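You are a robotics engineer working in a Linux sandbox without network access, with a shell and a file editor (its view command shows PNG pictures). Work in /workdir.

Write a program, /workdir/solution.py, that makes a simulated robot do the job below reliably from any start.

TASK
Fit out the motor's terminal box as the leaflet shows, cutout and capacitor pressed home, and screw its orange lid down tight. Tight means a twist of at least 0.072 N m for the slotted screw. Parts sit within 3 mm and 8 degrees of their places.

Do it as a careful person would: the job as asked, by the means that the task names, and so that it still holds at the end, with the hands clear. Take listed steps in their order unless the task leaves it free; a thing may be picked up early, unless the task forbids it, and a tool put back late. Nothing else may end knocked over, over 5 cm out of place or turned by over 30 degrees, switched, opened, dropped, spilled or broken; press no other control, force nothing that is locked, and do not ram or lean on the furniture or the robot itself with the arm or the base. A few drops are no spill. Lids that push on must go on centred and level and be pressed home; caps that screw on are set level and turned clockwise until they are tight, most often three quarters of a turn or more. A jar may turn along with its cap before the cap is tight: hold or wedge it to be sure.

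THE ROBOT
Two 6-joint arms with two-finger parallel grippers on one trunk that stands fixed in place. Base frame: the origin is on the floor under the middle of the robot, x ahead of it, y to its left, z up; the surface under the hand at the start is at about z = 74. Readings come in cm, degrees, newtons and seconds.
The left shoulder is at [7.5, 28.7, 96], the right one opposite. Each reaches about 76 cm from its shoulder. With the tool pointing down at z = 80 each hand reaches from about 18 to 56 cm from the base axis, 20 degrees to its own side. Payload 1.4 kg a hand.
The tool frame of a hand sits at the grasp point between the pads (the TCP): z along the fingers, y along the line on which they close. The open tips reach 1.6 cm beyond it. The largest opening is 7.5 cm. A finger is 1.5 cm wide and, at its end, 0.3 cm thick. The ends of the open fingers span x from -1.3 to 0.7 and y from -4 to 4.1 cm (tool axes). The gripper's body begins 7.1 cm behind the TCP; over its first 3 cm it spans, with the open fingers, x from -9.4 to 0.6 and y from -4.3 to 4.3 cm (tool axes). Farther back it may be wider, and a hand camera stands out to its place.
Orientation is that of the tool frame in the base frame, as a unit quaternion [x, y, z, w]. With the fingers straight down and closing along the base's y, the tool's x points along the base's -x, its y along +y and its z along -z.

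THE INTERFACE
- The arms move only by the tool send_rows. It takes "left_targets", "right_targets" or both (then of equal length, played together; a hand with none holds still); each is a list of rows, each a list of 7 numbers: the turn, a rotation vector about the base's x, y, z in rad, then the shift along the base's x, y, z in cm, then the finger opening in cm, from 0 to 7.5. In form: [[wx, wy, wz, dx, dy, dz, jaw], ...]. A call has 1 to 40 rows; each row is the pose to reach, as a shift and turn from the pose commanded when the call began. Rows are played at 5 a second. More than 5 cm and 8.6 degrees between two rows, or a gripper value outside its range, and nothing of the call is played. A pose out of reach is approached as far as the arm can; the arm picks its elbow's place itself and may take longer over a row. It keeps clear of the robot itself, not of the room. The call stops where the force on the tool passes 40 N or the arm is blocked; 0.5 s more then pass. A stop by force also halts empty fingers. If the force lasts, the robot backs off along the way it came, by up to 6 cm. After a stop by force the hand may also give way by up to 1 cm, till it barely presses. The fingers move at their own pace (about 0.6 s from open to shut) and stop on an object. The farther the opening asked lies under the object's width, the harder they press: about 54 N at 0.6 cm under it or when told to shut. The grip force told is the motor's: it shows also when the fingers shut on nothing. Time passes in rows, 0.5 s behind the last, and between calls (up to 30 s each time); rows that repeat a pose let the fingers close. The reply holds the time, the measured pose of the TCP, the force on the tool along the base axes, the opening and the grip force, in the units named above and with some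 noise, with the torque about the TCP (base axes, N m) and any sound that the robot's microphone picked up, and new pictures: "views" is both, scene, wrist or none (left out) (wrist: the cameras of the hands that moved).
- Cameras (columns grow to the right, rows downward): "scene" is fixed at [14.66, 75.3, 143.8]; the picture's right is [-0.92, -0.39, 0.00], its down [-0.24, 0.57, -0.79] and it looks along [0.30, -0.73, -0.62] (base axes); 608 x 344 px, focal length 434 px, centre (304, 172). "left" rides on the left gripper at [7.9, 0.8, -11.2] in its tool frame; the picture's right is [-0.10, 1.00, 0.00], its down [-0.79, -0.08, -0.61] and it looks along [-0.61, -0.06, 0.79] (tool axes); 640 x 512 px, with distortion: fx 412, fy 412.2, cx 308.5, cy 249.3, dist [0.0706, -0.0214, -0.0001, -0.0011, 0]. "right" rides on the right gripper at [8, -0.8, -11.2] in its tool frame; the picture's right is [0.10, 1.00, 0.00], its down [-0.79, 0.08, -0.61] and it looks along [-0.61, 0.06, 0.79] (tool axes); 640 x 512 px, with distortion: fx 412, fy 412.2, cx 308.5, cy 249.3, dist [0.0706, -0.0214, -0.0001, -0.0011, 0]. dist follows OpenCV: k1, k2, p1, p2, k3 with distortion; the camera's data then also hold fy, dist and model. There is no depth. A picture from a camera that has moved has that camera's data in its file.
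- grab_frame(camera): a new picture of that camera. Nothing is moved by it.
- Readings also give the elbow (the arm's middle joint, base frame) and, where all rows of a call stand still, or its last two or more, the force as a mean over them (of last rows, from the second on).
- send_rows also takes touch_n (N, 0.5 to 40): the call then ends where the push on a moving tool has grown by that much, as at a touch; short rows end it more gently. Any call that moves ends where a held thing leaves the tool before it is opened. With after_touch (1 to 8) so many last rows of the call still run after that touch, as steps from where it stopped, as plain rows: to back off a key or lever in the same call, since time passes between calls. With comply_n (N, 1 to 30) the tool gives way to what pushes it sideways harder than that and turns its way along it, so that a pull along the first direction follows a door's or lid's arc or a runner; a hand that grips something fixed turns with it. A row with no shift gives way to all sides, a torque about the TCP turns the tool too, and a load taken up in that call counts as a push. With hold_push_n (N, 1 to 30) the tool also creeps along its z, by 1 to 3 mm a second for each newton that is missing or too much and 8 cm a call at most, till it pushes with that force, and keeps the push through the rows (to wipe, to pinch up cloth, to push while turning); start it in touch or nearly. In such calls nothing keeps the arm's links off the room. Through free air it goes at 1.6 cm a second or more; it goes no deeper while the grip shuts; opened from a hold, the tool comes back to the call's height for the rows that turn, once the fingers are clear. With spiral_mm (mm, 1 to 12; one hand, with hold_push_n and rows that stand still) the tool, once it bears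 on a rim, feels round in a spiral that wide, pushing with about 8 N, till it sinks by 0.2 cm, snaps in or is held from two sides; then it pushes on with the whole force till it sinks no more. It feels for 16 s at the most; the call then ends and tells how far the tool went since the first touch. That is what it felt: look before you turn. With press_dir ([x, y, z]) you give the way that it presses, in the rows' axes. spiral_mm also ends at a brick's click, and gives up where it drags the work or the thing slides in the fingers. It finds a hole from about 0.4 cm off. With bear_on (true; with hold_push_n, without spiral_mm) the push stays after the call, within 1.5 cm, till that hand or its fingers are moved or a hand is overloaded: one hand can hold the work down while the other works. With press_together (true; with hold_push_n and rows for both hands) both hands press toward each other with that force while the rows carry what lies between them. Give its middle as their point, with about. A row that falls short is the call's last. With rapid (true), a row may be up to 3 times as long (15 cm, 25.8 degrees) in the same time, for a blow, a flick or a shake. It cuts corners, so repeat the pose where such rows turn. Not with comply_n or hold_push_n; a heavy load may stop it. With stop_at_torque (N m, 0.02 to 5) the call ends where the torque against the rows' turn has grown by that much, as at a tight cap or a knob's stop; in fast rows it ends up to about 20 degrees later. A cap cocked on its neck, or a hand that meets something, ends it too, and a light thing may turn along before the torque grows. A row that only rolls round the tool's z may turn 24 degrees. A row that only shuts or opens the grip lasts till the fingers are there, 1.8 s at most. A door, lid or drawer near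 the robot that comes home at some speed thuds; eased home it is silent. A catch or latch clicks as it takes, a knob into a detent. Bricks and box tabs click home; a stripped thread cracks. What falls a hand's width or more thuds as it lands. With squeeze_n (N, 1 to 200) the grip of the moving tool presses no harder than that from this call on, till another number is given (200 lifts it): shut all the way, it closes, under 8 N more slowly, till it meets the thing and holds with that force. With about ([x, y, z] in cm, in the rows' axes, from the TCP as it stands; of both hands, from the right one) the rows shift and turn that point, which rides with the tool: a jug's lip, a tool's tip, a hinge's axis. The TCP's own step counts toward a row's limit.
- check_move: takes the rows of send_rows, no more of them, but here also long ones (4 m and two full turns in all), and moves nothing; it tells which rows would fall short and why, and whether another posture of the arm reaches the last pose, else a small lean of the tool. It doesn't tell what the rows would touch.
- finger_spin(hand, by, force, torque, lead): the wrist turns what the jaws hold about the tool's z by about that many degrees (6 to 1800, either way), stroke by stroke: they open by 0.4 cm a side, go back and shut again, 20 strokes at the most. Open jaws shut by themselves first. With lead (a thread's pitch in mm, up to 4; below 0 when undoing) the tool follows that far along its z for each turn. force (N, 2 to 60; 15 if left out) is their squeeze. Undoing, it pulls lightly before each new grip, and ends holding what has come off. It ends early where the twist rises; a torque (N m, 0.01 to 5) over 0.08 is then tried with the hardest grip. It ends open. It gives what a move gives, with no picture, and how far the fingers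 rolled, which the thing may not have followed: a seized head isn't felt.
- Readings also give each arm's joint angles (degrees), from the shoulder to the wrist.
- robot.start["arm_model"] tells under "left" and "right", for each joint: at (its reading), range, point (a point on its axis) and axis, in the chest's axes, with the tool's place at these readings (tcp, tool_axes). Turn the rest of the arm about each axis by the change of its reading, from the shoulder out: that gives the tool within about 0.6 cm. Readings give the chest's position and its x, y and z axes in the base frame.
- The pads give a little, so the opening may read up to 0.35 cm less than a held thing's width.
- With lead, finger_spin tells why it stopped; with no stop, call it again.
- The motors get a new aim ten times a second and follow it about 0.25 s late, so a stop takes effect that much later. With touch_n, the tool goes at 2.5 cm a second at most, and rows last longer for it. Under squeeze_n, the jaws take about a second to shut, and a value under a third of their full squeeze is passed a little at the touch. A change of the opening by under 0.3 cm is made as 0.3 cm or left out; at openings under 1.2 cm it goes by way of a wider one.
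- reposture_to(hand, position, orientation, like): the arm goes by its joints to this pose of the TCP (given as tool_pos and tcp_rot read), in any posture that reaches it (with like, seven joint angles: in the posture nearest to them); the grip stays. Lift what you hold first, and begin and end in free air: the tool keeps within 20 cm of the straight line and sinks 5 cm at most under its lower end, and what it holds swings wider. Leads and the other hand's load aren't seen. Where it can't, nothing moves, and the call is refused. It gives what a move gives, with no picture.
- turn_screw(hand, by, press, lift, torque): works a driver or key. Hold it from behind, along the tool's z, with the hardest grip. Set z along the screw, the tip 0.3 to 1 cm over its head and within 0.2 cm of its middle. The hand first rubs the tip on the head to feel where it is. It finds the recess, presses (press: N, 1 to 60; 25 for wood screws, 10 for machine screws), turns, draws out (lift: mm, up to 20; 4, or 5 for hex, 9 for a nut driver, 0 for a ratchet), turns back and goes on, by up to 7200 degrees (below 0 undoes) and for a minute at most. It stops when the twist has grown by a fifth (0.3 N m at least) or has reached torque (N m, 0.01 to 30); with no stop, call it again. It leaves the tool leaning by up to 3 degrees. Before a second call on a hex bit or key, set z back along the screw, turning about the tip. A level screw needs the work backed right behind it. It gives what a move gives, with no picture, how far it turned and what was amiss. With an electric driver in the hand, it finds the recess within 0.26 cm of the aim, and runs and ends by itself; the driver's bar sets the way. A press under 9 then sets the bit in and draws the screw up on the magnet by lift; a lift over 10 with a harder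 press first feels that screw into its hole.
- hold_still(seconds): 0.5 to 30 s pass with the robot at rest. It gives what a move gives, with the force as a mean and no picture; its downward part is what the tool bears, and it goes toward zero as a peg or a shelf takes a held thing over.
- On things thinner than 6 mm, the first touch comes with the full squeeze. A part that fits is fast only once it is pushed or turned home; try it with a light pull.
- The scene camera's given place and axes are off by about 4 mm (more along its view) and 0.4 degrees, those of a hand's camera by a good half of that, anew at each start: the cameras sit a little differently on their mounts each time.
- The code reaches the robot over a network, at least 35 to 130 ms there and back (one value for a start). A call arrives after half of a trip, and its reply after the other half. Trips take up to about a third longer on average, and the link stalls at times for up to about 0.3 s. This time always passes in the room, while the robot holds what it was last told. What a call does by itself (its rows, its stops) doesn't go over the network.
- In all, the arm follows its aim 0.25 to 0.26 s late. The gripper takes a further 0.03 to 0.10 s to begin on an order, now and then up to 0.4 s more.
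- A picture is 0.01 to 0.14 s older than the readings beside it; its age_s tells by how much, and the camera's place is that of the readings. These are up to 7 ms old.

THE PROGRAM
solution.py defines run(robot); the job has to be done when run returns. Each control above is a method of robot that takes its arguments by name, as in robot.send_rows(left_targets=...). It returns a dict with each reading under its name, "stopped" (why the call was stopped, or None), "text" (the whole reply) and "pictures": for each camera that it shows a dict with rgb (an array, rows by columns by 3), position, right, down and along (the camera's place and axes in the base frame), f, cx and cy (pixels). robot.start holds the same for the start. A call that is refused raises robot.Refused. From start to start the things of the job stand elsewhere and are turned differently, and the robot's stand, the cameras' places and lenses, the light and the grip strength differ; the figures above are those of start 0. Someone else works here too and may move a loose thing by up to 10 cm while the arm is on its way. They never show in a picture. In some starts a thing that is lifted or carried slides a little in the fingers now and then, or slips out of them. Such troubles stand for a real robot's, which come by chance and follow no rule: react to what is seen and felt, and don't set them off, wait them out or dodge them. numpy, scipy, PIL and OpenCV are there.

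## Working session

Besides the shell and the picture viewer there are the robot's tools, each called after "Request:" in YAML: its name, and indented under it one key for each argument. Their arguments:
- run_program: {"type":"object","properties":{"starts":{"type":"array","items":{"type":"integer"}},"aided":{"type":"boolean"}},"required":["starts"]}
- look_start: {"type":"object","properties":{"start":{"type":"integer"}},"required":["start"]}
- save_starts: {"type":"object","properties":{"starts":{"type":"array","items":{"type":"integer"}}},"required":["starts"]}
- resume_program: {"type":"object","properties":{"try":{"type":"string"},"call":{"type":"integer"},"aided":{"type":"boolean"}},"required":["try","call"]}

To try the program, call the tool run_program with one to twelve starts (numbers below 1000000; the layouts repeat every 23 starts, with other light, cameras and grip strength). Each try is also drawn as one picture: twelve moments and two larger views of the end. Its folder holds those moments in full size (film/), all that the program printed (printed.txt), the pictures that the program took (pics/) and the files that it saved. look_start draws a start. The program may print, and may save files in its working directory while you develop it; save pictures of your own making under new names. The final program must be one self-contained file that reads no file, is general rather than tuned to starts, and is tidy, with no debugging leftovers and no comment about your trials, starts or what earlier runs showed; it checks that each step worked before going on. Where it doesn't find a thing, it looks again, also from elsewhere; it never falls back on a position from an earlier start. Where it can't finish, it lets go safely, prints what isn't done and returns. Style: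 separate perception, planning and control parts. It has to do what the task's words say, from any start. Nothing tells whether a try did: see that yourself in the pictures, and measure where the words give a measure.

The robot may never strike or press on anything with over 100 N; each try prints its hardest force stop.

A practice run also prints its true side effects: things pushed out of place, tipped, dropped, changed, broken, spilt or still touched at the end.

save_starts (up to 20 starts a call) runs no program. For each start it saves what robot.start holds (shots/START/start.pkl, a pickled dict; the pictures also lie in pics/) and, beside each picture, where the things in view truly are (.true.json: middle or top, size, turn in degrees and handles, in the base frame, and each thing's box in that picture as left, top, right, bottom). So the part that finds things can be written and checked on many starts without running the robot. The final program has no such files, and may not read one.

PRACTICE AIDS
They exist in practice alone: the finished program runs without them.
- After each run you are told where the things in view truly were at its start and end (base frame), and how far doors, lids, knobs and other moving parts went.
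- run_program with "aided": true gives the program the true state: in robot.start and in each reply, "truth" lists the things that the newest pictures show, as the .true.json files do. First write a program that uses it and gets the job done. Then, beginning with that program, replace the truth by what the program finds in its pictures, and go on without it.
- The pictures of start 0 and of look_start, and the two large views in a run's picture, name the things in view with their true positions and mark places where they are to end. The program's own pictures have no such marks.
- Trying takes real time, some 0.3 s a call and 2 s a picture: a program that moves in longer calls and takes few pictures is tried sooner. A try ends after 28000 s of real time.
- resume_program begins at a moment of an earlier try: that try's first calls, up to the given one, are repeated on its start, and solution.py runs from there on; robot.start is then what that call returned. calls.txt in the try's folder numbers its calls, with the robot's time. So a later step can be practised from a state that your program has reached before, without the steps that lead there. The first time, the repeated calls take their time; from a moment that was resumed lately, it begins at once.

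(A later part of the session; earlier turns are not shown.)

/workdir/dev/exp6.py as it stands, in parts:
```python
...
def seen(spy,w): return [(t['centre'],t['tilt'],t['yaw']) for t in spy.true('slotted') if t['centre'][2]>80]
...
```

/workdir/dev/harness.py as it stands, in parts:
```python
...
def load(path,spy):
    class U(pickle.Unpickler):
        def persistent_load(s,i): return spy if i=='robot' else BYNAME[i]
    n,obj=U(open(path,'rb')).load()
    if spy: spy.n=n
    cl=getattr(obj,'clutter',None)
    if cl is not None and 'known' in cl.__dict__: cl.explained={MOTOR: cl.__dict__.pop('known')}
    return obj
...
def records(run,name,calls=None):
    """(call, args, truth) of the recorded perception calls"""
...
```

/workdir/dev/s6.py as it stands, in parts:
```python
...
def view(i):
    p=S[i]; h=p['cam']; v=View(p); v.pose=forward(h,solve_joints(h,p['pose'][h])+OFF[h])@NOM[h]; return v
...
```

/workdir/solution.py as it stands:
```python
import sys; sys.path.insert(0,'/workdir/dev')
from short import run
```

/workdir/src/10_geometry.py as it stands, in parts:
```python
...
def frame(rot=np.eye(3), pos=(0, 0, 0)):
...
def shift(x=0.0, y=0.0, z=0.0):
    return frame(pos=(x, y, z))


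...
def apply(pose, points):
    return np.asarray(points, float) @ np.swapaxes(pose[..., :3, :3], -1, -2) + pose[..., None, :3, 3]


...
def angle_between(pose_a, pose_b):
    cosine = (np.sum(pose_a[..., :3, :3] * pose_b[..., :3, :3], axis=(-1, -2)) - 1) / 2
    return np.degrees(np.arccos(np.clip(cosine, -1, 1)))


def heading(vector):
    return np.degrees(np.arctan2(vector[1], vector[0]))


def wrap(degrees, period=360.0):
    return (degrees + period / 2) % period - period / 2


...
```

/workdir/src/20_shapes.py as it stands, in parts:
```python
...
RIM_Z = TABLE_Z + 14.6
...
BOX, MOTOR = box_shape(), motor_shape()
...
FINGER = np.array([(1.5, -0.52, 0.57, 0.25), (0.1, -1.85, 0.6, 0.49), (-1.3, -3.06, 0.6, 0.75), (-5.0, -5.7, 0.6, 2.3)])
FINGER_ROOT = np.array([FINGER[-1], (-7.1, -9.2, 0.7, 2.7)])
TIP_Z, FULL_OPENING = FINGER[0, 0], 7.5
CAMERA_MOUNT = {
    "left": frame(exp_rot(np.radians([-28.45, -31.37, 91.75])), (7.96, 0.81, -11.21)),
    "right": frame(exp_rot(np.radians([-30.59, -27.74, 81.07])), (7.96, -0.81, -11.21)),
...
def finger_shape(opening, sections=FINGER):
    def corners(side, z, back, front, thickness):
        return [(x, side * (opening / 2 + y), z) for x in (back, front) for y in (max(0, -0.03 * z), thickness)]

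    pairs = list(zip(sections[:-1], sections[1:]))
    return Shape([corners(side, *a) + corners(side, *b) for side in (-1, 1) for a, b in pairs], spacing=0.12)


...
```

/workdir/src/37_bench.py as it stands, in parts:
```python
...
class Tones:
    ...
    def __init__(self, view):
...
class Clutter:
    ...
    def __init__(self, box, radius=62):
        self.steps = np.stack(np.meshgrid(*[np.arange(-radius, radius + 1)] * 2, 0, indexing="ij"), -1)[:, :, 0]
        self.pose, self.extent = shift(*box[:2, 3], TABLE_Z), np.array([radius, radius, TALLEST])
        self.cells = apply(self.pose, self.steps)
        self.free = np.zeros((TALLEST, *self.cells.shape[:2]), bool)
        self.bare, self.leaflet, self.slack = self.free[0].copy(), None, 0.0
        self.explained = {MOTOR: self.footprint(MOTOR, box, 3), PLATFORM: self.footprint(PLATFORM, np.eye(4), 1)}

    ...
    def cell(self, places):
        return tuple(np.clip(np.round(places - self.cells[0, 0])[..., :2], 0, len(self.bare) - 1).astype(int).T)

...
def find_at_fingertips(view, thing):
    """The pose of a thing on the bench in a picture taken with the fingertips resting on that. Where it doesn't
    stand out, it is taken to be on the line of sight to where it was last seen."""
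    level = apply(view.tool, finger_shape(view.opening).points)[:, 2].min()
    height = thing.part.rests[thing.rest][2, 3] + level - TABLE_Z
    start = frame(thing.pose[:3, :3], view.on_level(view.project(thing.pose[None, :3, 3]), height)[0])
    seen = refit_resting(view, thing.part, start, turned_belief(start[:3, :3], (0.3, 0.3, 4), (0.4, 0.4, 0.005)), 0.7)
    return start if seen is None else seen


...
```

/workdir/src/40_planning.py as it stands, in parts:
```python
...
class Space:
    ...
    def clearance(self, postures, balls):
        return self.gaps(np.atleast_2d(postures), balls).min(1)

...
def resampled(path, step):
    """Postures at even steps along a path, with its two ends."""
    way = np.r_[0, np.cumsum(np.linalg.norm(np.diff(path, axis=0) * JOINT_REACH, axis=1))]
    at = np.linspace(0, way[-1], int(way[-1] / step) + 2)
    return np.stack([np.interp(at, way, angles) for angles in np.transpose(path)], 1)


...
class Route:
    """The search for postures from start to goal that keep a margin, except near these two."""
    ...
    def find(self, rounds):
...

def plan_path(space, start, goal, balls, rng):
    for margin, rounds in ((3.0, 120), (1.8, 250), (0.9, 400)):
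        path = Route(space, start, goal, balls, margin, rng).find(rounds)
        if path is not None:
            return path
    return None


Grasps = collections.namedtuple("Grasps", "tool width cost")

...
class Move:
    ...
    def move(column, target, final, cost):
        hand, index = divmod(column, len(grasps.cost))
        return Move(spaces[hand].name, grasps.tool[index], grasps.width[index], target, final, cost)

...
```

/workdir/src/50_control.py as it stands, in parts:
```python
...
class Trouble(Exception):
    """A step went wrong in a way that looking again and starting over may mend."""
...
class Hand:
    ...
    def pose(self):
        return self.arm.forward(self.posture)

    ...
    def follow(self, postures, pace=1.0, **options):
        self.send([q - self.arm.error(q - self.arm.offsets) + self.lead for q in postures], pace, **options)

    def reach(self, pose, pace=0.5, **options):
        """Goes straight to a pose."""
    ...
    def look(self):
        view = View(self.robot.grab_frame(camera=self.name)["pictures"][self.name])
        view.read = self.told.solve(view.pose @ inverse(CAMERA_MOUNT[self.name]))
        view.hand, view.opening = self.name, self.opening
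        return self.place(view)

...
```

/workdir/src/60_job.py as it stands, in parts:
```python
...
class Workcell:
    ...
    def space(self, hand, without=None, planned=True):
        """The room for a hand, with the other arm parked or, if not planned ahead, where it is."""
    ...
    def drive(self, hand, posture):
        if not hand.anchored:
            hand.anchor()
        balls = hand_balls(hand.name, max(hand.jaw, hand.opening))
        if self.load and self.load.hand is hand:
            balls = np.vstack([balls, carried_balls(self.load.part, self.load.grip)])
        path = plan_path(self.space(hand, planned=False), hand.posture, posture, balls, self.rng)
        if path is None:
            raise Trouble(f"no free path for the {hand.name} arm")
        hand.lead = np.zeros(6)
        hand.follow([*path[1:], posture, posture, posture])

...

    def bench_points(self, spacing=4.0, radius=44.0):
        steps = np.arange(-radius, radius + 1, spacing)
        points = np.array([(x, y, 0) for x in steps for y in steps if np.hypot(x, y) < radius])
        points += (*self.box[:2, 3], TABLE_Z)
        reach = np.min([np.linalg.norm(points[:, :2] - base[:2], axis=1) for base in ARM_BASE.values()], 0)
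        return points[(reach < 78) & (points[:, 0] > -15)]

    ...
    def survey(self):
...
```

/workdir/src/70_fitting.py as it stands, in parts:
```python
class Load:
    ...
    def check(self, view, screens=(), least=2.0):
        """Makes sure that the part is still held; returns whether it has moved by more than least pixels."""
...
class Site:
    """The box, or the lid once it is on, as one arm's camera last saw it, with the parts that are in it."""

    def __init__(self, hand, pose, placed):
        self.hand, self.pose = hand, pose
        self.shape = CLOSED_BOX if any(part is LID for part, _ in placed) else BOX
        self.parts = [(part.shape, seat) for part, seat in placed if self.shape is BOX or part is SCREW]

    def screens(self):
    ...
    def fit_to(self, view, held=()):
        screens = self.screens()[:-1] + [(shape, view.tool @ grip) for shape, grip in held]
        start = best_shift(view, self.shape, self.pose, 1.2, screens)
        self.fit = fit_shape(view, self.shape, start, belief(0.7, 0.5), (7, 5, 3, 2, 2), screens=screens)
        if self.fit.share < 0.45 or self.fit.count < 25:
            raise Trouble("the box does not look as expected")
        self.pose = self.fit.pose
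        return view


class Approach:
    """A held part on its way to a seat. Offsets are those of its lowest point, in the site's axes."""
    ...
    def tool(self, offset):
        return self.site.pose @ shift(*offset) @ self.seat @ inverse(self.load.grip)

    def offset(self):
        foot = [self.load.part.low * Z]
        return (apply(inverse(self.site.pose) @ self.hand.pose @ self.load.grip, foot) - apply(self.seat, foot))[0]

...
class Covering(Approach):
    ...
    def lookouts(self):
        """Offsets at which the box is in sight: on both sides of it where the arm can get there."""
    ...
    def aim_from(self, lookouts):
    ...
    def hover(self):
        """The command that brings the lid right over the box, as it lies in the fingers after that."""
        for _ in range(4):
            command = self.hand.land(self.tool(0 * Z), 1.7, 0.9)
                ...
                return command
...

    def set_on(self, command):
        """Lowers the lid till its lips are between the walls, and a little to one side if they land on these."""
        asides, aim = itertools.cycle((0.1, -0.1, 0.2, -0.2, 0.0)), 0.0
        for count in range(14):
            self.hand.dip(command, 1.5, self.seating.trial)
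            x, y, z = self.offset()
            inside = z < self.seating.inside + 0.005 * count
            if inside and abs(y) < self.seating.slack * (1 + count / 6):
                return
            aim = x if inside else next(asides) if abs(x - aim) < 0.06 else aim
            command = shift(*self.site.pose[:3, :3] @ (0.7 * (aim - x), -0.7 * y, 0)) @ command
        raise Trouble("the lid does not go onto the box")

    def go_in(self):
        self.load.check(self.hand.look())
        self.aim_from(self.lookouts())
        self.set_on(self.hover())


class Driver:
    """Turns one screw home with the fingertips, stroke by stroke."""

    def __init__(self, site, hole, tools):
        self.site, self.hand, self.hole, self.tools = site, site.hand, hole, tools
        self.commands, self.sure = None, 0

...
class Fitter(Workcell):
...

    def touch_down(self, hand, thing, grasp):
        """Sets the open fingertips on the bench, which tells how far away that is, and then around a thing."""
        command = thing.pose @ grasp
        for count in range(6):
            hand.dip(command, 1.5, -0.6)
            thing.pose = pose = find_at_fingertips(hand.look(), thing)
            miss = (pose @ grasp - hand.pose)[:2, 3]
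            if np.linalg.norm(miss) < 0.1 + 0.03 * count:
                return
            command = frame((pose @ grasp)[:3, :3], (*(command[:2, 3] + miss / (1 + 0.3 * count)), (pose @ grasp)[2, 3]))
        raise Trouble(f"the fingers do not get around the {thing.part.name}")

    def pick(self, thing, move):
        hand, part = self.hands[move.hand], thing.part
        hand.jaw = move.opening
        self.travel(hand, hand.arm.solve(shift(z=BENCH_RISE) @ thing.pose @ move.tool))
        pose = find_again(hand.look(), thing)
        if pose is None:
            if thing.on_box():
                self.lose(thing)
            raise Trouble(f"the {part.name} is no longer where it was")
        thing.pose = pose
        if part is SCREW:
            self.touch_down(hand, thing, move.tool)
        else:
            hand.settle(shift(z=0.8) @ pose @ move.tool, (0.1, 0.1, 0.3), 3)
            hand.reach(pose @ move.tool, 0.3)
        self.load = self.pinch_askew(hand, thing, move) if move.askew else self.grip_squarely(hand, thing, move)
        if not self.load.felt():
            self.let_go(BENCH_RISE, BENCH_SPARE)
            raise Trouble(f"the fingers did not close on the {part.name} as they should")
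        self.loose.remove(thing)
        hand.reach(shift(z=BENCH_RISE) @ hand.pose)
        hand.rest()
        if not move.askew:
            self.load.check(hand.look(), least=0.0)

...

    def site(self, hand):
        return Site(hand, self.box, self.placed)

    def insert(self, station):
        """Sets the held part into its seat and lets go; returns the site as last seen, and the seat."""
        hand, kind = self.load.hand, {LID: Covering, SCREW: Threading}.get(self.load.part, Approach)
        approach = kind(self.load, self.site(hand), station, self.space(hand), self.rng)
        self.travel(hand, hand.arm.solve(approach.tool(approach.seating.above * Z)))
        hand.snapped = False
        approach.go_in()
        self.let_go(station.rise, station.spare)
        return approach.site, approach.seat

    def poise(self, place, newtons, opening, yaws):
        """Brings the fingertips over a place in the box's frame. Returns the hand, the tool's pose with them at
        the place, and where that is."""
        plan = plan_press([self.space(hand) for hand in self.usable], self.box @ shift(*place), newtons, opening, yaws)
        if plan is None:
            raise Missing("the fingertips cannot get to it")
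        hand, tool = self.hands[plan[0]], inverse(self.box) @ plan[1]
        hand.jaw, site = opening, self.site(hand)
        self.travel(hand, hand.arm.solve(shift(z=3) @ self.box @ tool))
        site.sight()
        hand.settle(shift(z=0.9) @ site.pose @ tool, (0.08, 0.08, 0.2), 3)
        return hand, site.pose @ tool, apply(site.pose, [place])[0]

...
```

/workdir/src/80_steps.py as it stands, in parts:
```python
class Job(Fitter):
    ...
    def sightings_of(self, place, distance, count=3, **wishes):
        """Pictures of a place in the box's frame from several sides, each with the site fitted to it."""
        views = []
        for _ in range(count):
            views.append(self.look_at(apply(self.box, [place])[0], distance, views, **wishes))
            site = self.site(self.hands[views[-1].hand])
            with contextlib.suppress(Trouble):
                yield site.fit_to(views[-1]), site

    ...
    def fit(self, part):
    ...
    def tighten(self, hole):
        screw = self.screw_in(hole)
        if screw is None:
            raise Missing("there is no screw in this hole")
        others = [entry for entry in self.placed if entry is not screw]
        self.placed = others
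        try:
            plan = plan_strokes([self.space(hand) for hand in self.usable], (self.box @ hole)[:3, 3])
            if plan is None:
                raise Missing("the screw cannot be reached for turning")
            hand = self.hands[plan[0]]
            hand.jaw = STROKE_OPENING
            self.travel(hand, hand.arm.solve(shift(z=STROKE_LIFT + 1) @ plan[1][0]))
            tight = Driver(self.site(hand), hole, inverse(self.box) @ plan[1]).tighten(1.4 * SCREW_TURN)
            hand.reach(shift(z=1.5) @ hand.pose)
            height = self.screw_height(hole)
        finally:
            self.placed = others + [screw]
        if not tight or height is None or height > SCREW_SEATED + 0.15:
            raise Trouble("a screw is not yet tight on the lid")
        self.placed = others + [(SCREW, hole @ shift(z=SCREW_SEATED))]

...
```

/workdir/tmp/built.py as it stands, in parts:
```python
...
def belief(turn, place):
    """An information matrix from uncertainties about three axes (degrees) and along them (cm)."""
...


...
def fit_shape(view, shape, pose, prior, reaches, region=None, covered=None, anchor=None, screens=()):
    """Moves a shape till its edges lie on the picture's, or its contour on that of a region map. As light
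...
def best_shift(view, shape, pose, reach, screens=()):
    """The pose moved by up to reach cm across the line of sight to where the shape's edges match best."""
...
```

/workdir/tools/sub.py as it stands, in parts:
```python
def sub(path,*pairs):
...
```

```bash
cd /workdir && cat > tmp/e1.py <<'E'
import sys; sys.path.insert(0,'tools')
from sub import sub
sub('src/20_shapes.py',
('''TIP_Z, FULL_OPENING = FINGER[0, 0], 7.5
''','''TIP_Z, FULL_OPENING = FINGER[0, 0], 7.5
HEEL = 0.45  # how far a fingertip's solid back corner stands out from the one that is seen
'''))
sub('src/37_bench.py',
('''    level = apply(view.tool, finger_shape(view.opening).points)[:, 2].min()
''','''    level = apply(view.tool, finger_shape(view.opening).points)[:, 2].min() - HEEL * max(view.tool[2, 0], 0) - 0.02
'''))
sub('src/40_planning.py',
('''def plan_path(space, start, goal, balls, rng):
    for margin, rounds in ((3.0, 120), (1.8, 250), (0.9, 400)):
        path = Route(space, start, goal, balls, margin, rng).find(rounds)
        if path is not None:
            return path
    return None
''','''def plan_path(space, start, goal, balls, rng):
    """Postures that lead to a goal, closely spaced near things so that the arm goes slowly there; or None."""
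    for margin, rounds in ((3.0, 120), (1.8, 250), (0.9, 400)):
        path = Route(space, start, goal, balls, margin, rng).find(rounds)
        if path is not None:
            legs = [resampled(path[k : k + 2], 1.2)[1:] for k in range(len(path) - 1)]
            return np.vstack([leg[np.r_[space.clearance(leg, balls)[:-1] < 1.8, True]] for leg in legs])
    return None
'''))
sub('src/60_job.py',('hand.follow([*path[1:], posture, posture, posture])','hand.follow([*path, posture, posture, posture])'),
('''    def bench_points(self''','''    def follow_box(self, seen):
        """Takes over a sighting of the box that differs by more than the calibration's errors: it was pushed."""
        if abs(wrap(heading(seen[:3, 0]) - heading(self.box[:3, 0]))) > 1.5 or np.linalg.norm((seen - self.box)[:2, 3]) > 1.1:
            self.box = frame(rz(heading(seen[:3, 0])), (*seen[:2, 3], RIM_Z))

    def bench_points(self'''))
sub('src/70_fitting.py',
('''    def __init__(self, hand, pose, placed):
        self.hand, self.pose = hand, pose
        self.shape = CLOSED_BOX if any(part is LID for part, _ in placed) else BOX
        self.parts = [(part.shape, seat) for part, seat in placed if self.shape is BOX or part is SCREW]
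''','''    def __init__(self, cell, hand):
        self.cell, self.hand, self.pose = cell, hand, cell.box
        self.shape = CLOSED_BOX if any(part is LID for part, _ in cell.placed) else BOX
        self.parts = [(part.shape, seat) for part, seat in cell.placed if self.shape is BOX or part is SCREW]
'''),
('''        start = best_shift(view, self.shape, self.pose, 1.2, screens)
        self.fit = fit_shape(view, self.shape, start, belief(0.7, 0.5), (7, 5, 3, 2, 2), screens=screens)
''','''
        def fit_from(turn, reach):
            start = best_shift(view, self.shape, self.pose @ frame(rz(turn)), reach, screens)
            return fit_shape(view, self.shape, start, belief(0.7, 0.5), (7, 5, 3, 2, 2), screens=screens)

        self.fit = fit_from(0, 1.2)
        if self.fit.share < 0.72:
            pushed = max((fit_from(turn, 2.0) for turn in (-8, -5, -2.5, 0, 2.5, 5, 8)), key=lambda fit: fit.share)
            self.fit = pushed if pushed.share > max(self.fit.share + 0.12, 0.7) and pushed.count > 60 else self.fit
'''),
('''        self.pose = self.fit.pose
        return view
''','''        self.pose = self.fit.pose
        if self.fit.share > 0.8 and self.fit.count > 90:
            self.cell.follow_box(self.pose)
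        return view
'''),
('''    def site(self, hand):
        return Site(hand, self.box, self.placed)

''',''),
('kind(self.load, self.site(hand), station','kind(self.load, Site(self, hand), station'),
('opening, self.site(hand)','opening, Site(self, hand)'),
('''    def touch_down(self, hand, thing, grasp):
        """Sets the open fingertips on the bench, which tells how far away that is, and then around a thing."""
        command = thing.pose @ grasp
        for count in range(6):
            hand.dip(command, 1.5, -0.6)
''','''    def touch_down(self, hand, thing, move):
        """Sets the open fingertips on the bench, which tells how far away that is, and then around a thing: the
        nearer to their lowest corner, the less they have to keep clear of the place that it goes to."""
        lean = (thing.pose @ move.tool)[2, 0]
        grasp = move.tool @ shift(x=1.1 * HEEL * max(lean, 0) + 0.42 * lean * (not move.final))
        command = thing.pose @ grasp
        for count in range(6):
            hand.dip(command, 1.5, -0.7)
'''),
('self.touch_down(hand, thing, move.tool)','self.touch_down(hand, thing, move)'),
('''        """Lowers the lid till its lips are between the walls, and a little to one side if they land on these."""
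        asides, aim = itertools.cycle((0.1, -0.1, 0.2, -0.2, 0.0)), 0.0
        for count in range(14):
            self.hand.dip(command, 1.5, self.seating.trial)
            x, y, z = self.offset()
            inside = z < self.seating.inside + 0.005 * count
            if inside and abs(y) < self.seating.slack * (1 + count / 6):
                return
            aim = x if inside else next(asides) if abs(x - aim) < 0.06 else aim
            command = shift(*self.site.pose[:3, :3] @ (0.7 * (aim - x), -0.7 * y, 0)) @ command
        raise Trouble("the lid does not go onto the box")

    def go_in(self):
        self.load.check(self.hand.look())
        self.aim_from(self.lookouts())
        self.set_on(self.hover())
''','''        """Lowers the lid till its lips are between the walls, and a little to one side if they land on these.
        Returns whether that worked."""
        asides, aim = itertools.cycle((0.1, -0.1, 0.2, -0.2, 0.0)), 0.0
        for count in range(11):
            self.hand.dip(command, 1.5, self.seating.trial)
            x, y, z = self.offset()
            inside = z < self.seating.inside + 0.006 * count
            if inside and abs(y) < self.seating.slack * (1 + count / 3):
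                return True
            if not inside and count % 2 and self.load.check(self.hand.look(), least=4.0):
                break
            aim, gain = x if inside else next(asides) if abs(x - aim) < 0.06 else aim, max(0.7 - 0.1 * count, 0.4)
            command = shift(*self.site.pose[:3, :3] @ (0.7 * (aim - x), -gain * y, 0)) @ command
        self.hand.reach(shift(z=self.seating.above) @ self.hand.pose, 0.3)
        return False

    def go_in(self):
        for _ in range(3):
            self.load.check(self.hand.look())
            self.aim_from(self.lookouts())
            if self.set_on(self.hover()):
                return
        raise Trouble("the lid does not go onto the box")
'''))
sub('src/80_steps.py',('site = self.site(self.hands[views[-1].hand])','site = Site(self, self.hands[views[-1].hand])'),('Driver(self.site(hand),','Driver(Site(self, hand),'))
E
python tmp/e1.py; grep -n "self.site(" src/*.py; cd dev; cat > t5.py <<'E'
from harness import *
import glob
for run in sorted(os.path.basename(p) for p in glob.glob('/workdir/runs/065_*')):
    c=load(f'/workdir/runs/{run}/survey.ck',None); D=[]
    for n,a,truth in records(run,'fit_held'):
        if len(a)>3 and a[3]:
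            s=a[3][-1][1]; D.append((wrap(heading(s[:3,0])-heading(c.box[:3,0])),np.linalg.norm((s-c.box)[:2,3]),angle_between(s,c.box)))
    D=np.abs(D); print(run,len(D),np.percentile(D,[50,95,100],axis=0).T.round(2).tolist())
E
python t5.py
```

```text
065_start30 64 [[0.17, 0.51, 0.59], [0.1, 0.19, 0.25], [0.41, 1.29, 2.28]]
065_start37 78 [[1.99, 2.81, 2.87], [0.25, 0.48, 0.53], [2.51, 5.4, 6.24]]
065_start40 47 [[0.17, 0.51, 0.58], [0.12, 0.25, 0.28], [0.56, 3.25, 3.59]]
065_start45 52 [[0.17, 0.4, 0.49], [0.11, 0.22, 0.23], [0.49, 1.81, 2.03]]
065_start46 39 [[0.26, 0.66, 0.7], [0.22, 0.31, 0.32], [0.42, 2.22, 3.31]]
065_start47 63 [[0.13, 0.76, 0.85], [0.17, 0.37, 0.41], [0.5, 1.71, 3.03]]
065_start48 19 [[0.11, 0.24, 0.31], [0.07, 0.16, 0.16], [0.6, 0.69, 0.72]]
065_start49 53 [[0.13, 0.71, 0.75], [0.12, 0.27, 0.33], [0.36, 0.99, 1.31]]
065_start50 114 [[0.22, 3.56, 4.02], [0.16, 0.56, 0.73], [0.6, 3.56, 4.02]]
065_start51 85 [[0.17, 1.13, 1.25], [0.23, 0.45, 0.6], [1.04, 3.34, 3.69]]
065_start53 50 [[0.15, 0.27, 0.36], [0.12, 0.27, 0.3], [0.55, 1.33, 1.73]]
065_start55 71 [[0.11, 0.25, 0.43], [0.14, 0.25, 0.42], [0.38, 1.06, 1.52]]
```

```bash
cd /workdir; ls; wc -l src/*; cat tools/mode.sh tools/build.py; cat dev/full.py dev/short.py
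```

```text
dev
pics
runs
shots
solution.py
src
start0
tmp
tools
     8 src/00_header.txt
   192 src/10_geometry.py
   193 src/20_shapes.py
    95 src/25_parts.py
   228 src/30_vision.py
   122 src/35_finding.py
   384 src/37_bench.py
   557 src/40_planning.py
   164 src/50_control.py
   245 src/60_job.py
   469 src/70_fitting.py
   185 src/80_steps.py
  2842 total
#!/bin/bash
printf "import sys; sys.path.insert(0,'/workdir/dev')\nfrom $1 import run\n" > /workdir/solution.py
import glob,sys
src=open('/workdir/src/00_header.txt').read()+''.join(open(f).read() for f in sorted(glob.glob('/workdir/src/*.py')))
open(sys.argv[1] if len(sys.argv)>1 else '/workdir/solution.py','w').write(src)
print(len(src.splitlines()),'lines')
import builtins, io
LOG=open('log.txt','w',buffering=1); say=builtins.print
def logprint(*a,**k):
    k.pop('file',None); k.pop('flush',None); say(*a,file=LOG,**k)
from tracer import *
import tracer, harness
for m in (lib,tracer,harness): m.print=logprint
print=logprint
def stamp(): return f'[{S.spy.n} t={S.spy.t:.0f}]'
def near(part,p):
    t=sorted(S.spy.true(KEY[part]),key=lambda t:np.linalg.norm(np.array(t['centre'][:2])-p[:2]))
    return t and (np.round(t[0]['centre'],1).tolist(),t[0]['tilt'],t[0]['yaw'])
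after(Hand,'dip',lambda r,h,p,hi,lo:None)
def on_plan(mv,c,th,goals):
    if mv is None: return print(stamp(),'PLAN none',th.part.name,th.pose[:2,3])
    T=th.pose@mv.tool
    print(stamp(),'PLAN',th.part.name,th.pose[:2,3],'rest',th.rest,f'score {th.score:.2f}',mv.hand,'final' if mv.final else f'stop {mv.target.pose[:2,3]}',f'lean {lean(T)} cost {mv.cost:.1f}',f'ASKEW tilt {np.degrees(np.arcsin(T[2,1])):.0f} yaw {wrap(heading(T[:3,1])-heading((th.pose@inverse(mv.grip))[:3,1])):.0f} o {mv.opening:.1f}' if mv.askew else '','true',near(th.part,th.pose[:3,3]))
after(Fitter,'plan',on_plan)
def on_tips(r,v,t):
    print('  tips',None if r is None else apply(inverse(v.tool),[r[:3,3]])[0])
    save_overlay(f'{S.spy.n}_tips',v,[(t.part.shape,t.pose if r is None else r)],t.pose[:3,3],160,3)
after(lib,'find_at_fingertips',on_tips)
after(Fitter,'target',lambda r,c,mv,g:print('  grip change',tw(c.load.grip@inverse(mv.grip))[:3].round(),(c.load.grip-mv.grip)[:3,3],'goal' if r else 'NO GOAL'))
after(Fitter,'centre_capacitor',lambda r,c,s:print(stamp(),'centred'))
after(Fitter,'put_down',lambda r,c,s=None:print(stamp(),'put down',c.loose[-1].pose[:2,3]))
after(Fitter,'press_home',lambda r,c,p,s:print(stamp(),'pressed',r))
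after(Workcell,'inspect',lambda r,c,t:r or print(stamp(),'LOST',t.part.name,t.pose[:2,3],near(t.part,t.pose[:3,3])))
after(Workcell,'take_stock',lambda r,c,g,w:print(stamp(),'stock',[(t.part.name[-5:],t.pose[:2,3].round().tolist()) for t in r]))
after(Covering,'set_on',lambda r,A,t:print('  on',tw(inverse(A.site.pose@A.seat)@A.hand.pose@A.load.grip)))
after(Covering,'offset',lambda r,A:print('  lid off',r))
def on_seated(r,v,part,pose,screens):
    print(stamp(),'seated',None if r is None else tw(inverse(pose)@r),truth(part))
    save_overlay(f'{S.spy.n}_seated',v,[(part.shape,pose if r is None else r)],pose[:3,3],200,2)
after(lib,'find_seated',on_seated)
def on_side(r,v,lid):
    print(stamp(),'lid_on_box',None if r is None else tw(r),truth(LID)); save_overlay(f'{S.spy.n}_side',v,[(LID.shape,lid)]+([(WALLS,lid@inverse(r))] if r is not None else []))
after(lib,'lid_on_box',on_side)
def on_head(r,v,hole,scr):
    print(stamp(),'head',r,truth(SCREW)); save_overlay(f'{S.spy.n}_head',v,[(HEAD,hole@shift(z=r or 0))],hole[:3,3],120,3)
after(lib,'head_height',on_head)
after(Driver,'take_hold',lambda r,d:print(f' {S.spy.n} hold',d.miss(),d.hand.opening,f'{d.site.fit.share:.2f}',end=''))
after(Driver,'stroke',lambda r,d:print(' ->',r,[(t[2],int(t[4])) for t in truth(SCREW)]))
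after(lib,'plan_strokes',lambda r,*a:print(stamp(),'STROKES',r and (r[0],5*len(r[1]),lean(r[1][0]))))
after(Hand,'look',lambda v,h:setattr(v,'call',S.spy.n))
REC=open('records.pkl','wb')
def record(name):
    f=getattr(lib,name)
    def g(*a):
        b=io.BytesIO(); Light(b).dump((a,S.spy.truth)); pickle.dump((name,S.spy.n,b.getvalue()),REC); REC.flush()
        return f(*a)
    setattr(lib,name,g)
for _n in ('find_at_fingertips','lid_on_box','find_seated','head_height','find_again','fit_held'): record(_n)
TROUBLES=[]
_init=Trouble.__init__
def tinit(s,*a):
    _init(s,*a); print(stamp(),'TROUBLE',*a); TROUBLES.append(f'{S.spy.n}:{str(a[0])[:44]}')
    if hasattr(S,'view'): cv2.imwrite(f'{S.spy.n}_trouble.jpg',S.view.rgb[...,::-1])
Trouble.__init__=tinit
def checkpoint(c,spy,name):
    c.truth=[t for t in [*getattr(c,'truth',[]),*spy.all.values()] if name=='survey' or 'motor' in t['name']]
    if name!='survey': c.views=list(c.lenses().values()); c.sightings={}
    dump(c,spy,name)
def run(robot,stop=99):
    try:
        spy,c=revive(robot); out=[]; t0=time.process_time()
        for k,(name,step,needed) in enumerate(c.steps()):
            if k<c.done or k>=stop: continue
            print(stamp(),'=====',name)
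            try: step(); out.append(f'{k}:{spy.t:.0f}')
            except Trouble as e:
                out.append(f'FAIL {name}: {e}'); c.withdraw()
                if needed: break
            c.done=k+1; checkpoint(c,spy,'survey' if k==0 else f's{k}')
        c.withdraw()
    except Exception: say(traceback.format_exc(limit=-3))
    say(' '.join(out),f'cpu {time.process_time()-t0:.0f}'); say(len(TROUBLES),TROUBLES[:8]); spy.save()
from full import *
def few(self, degrees):
    self.site.sight(); self.commands = self.site.pose @ self.tools
    for _ in range(4): self.stroke()
    return True
Driver.tighten=few
_hh=lib.head_height
lib.head_height=lambda *a:(_hh(*a),0.0)[1]
```

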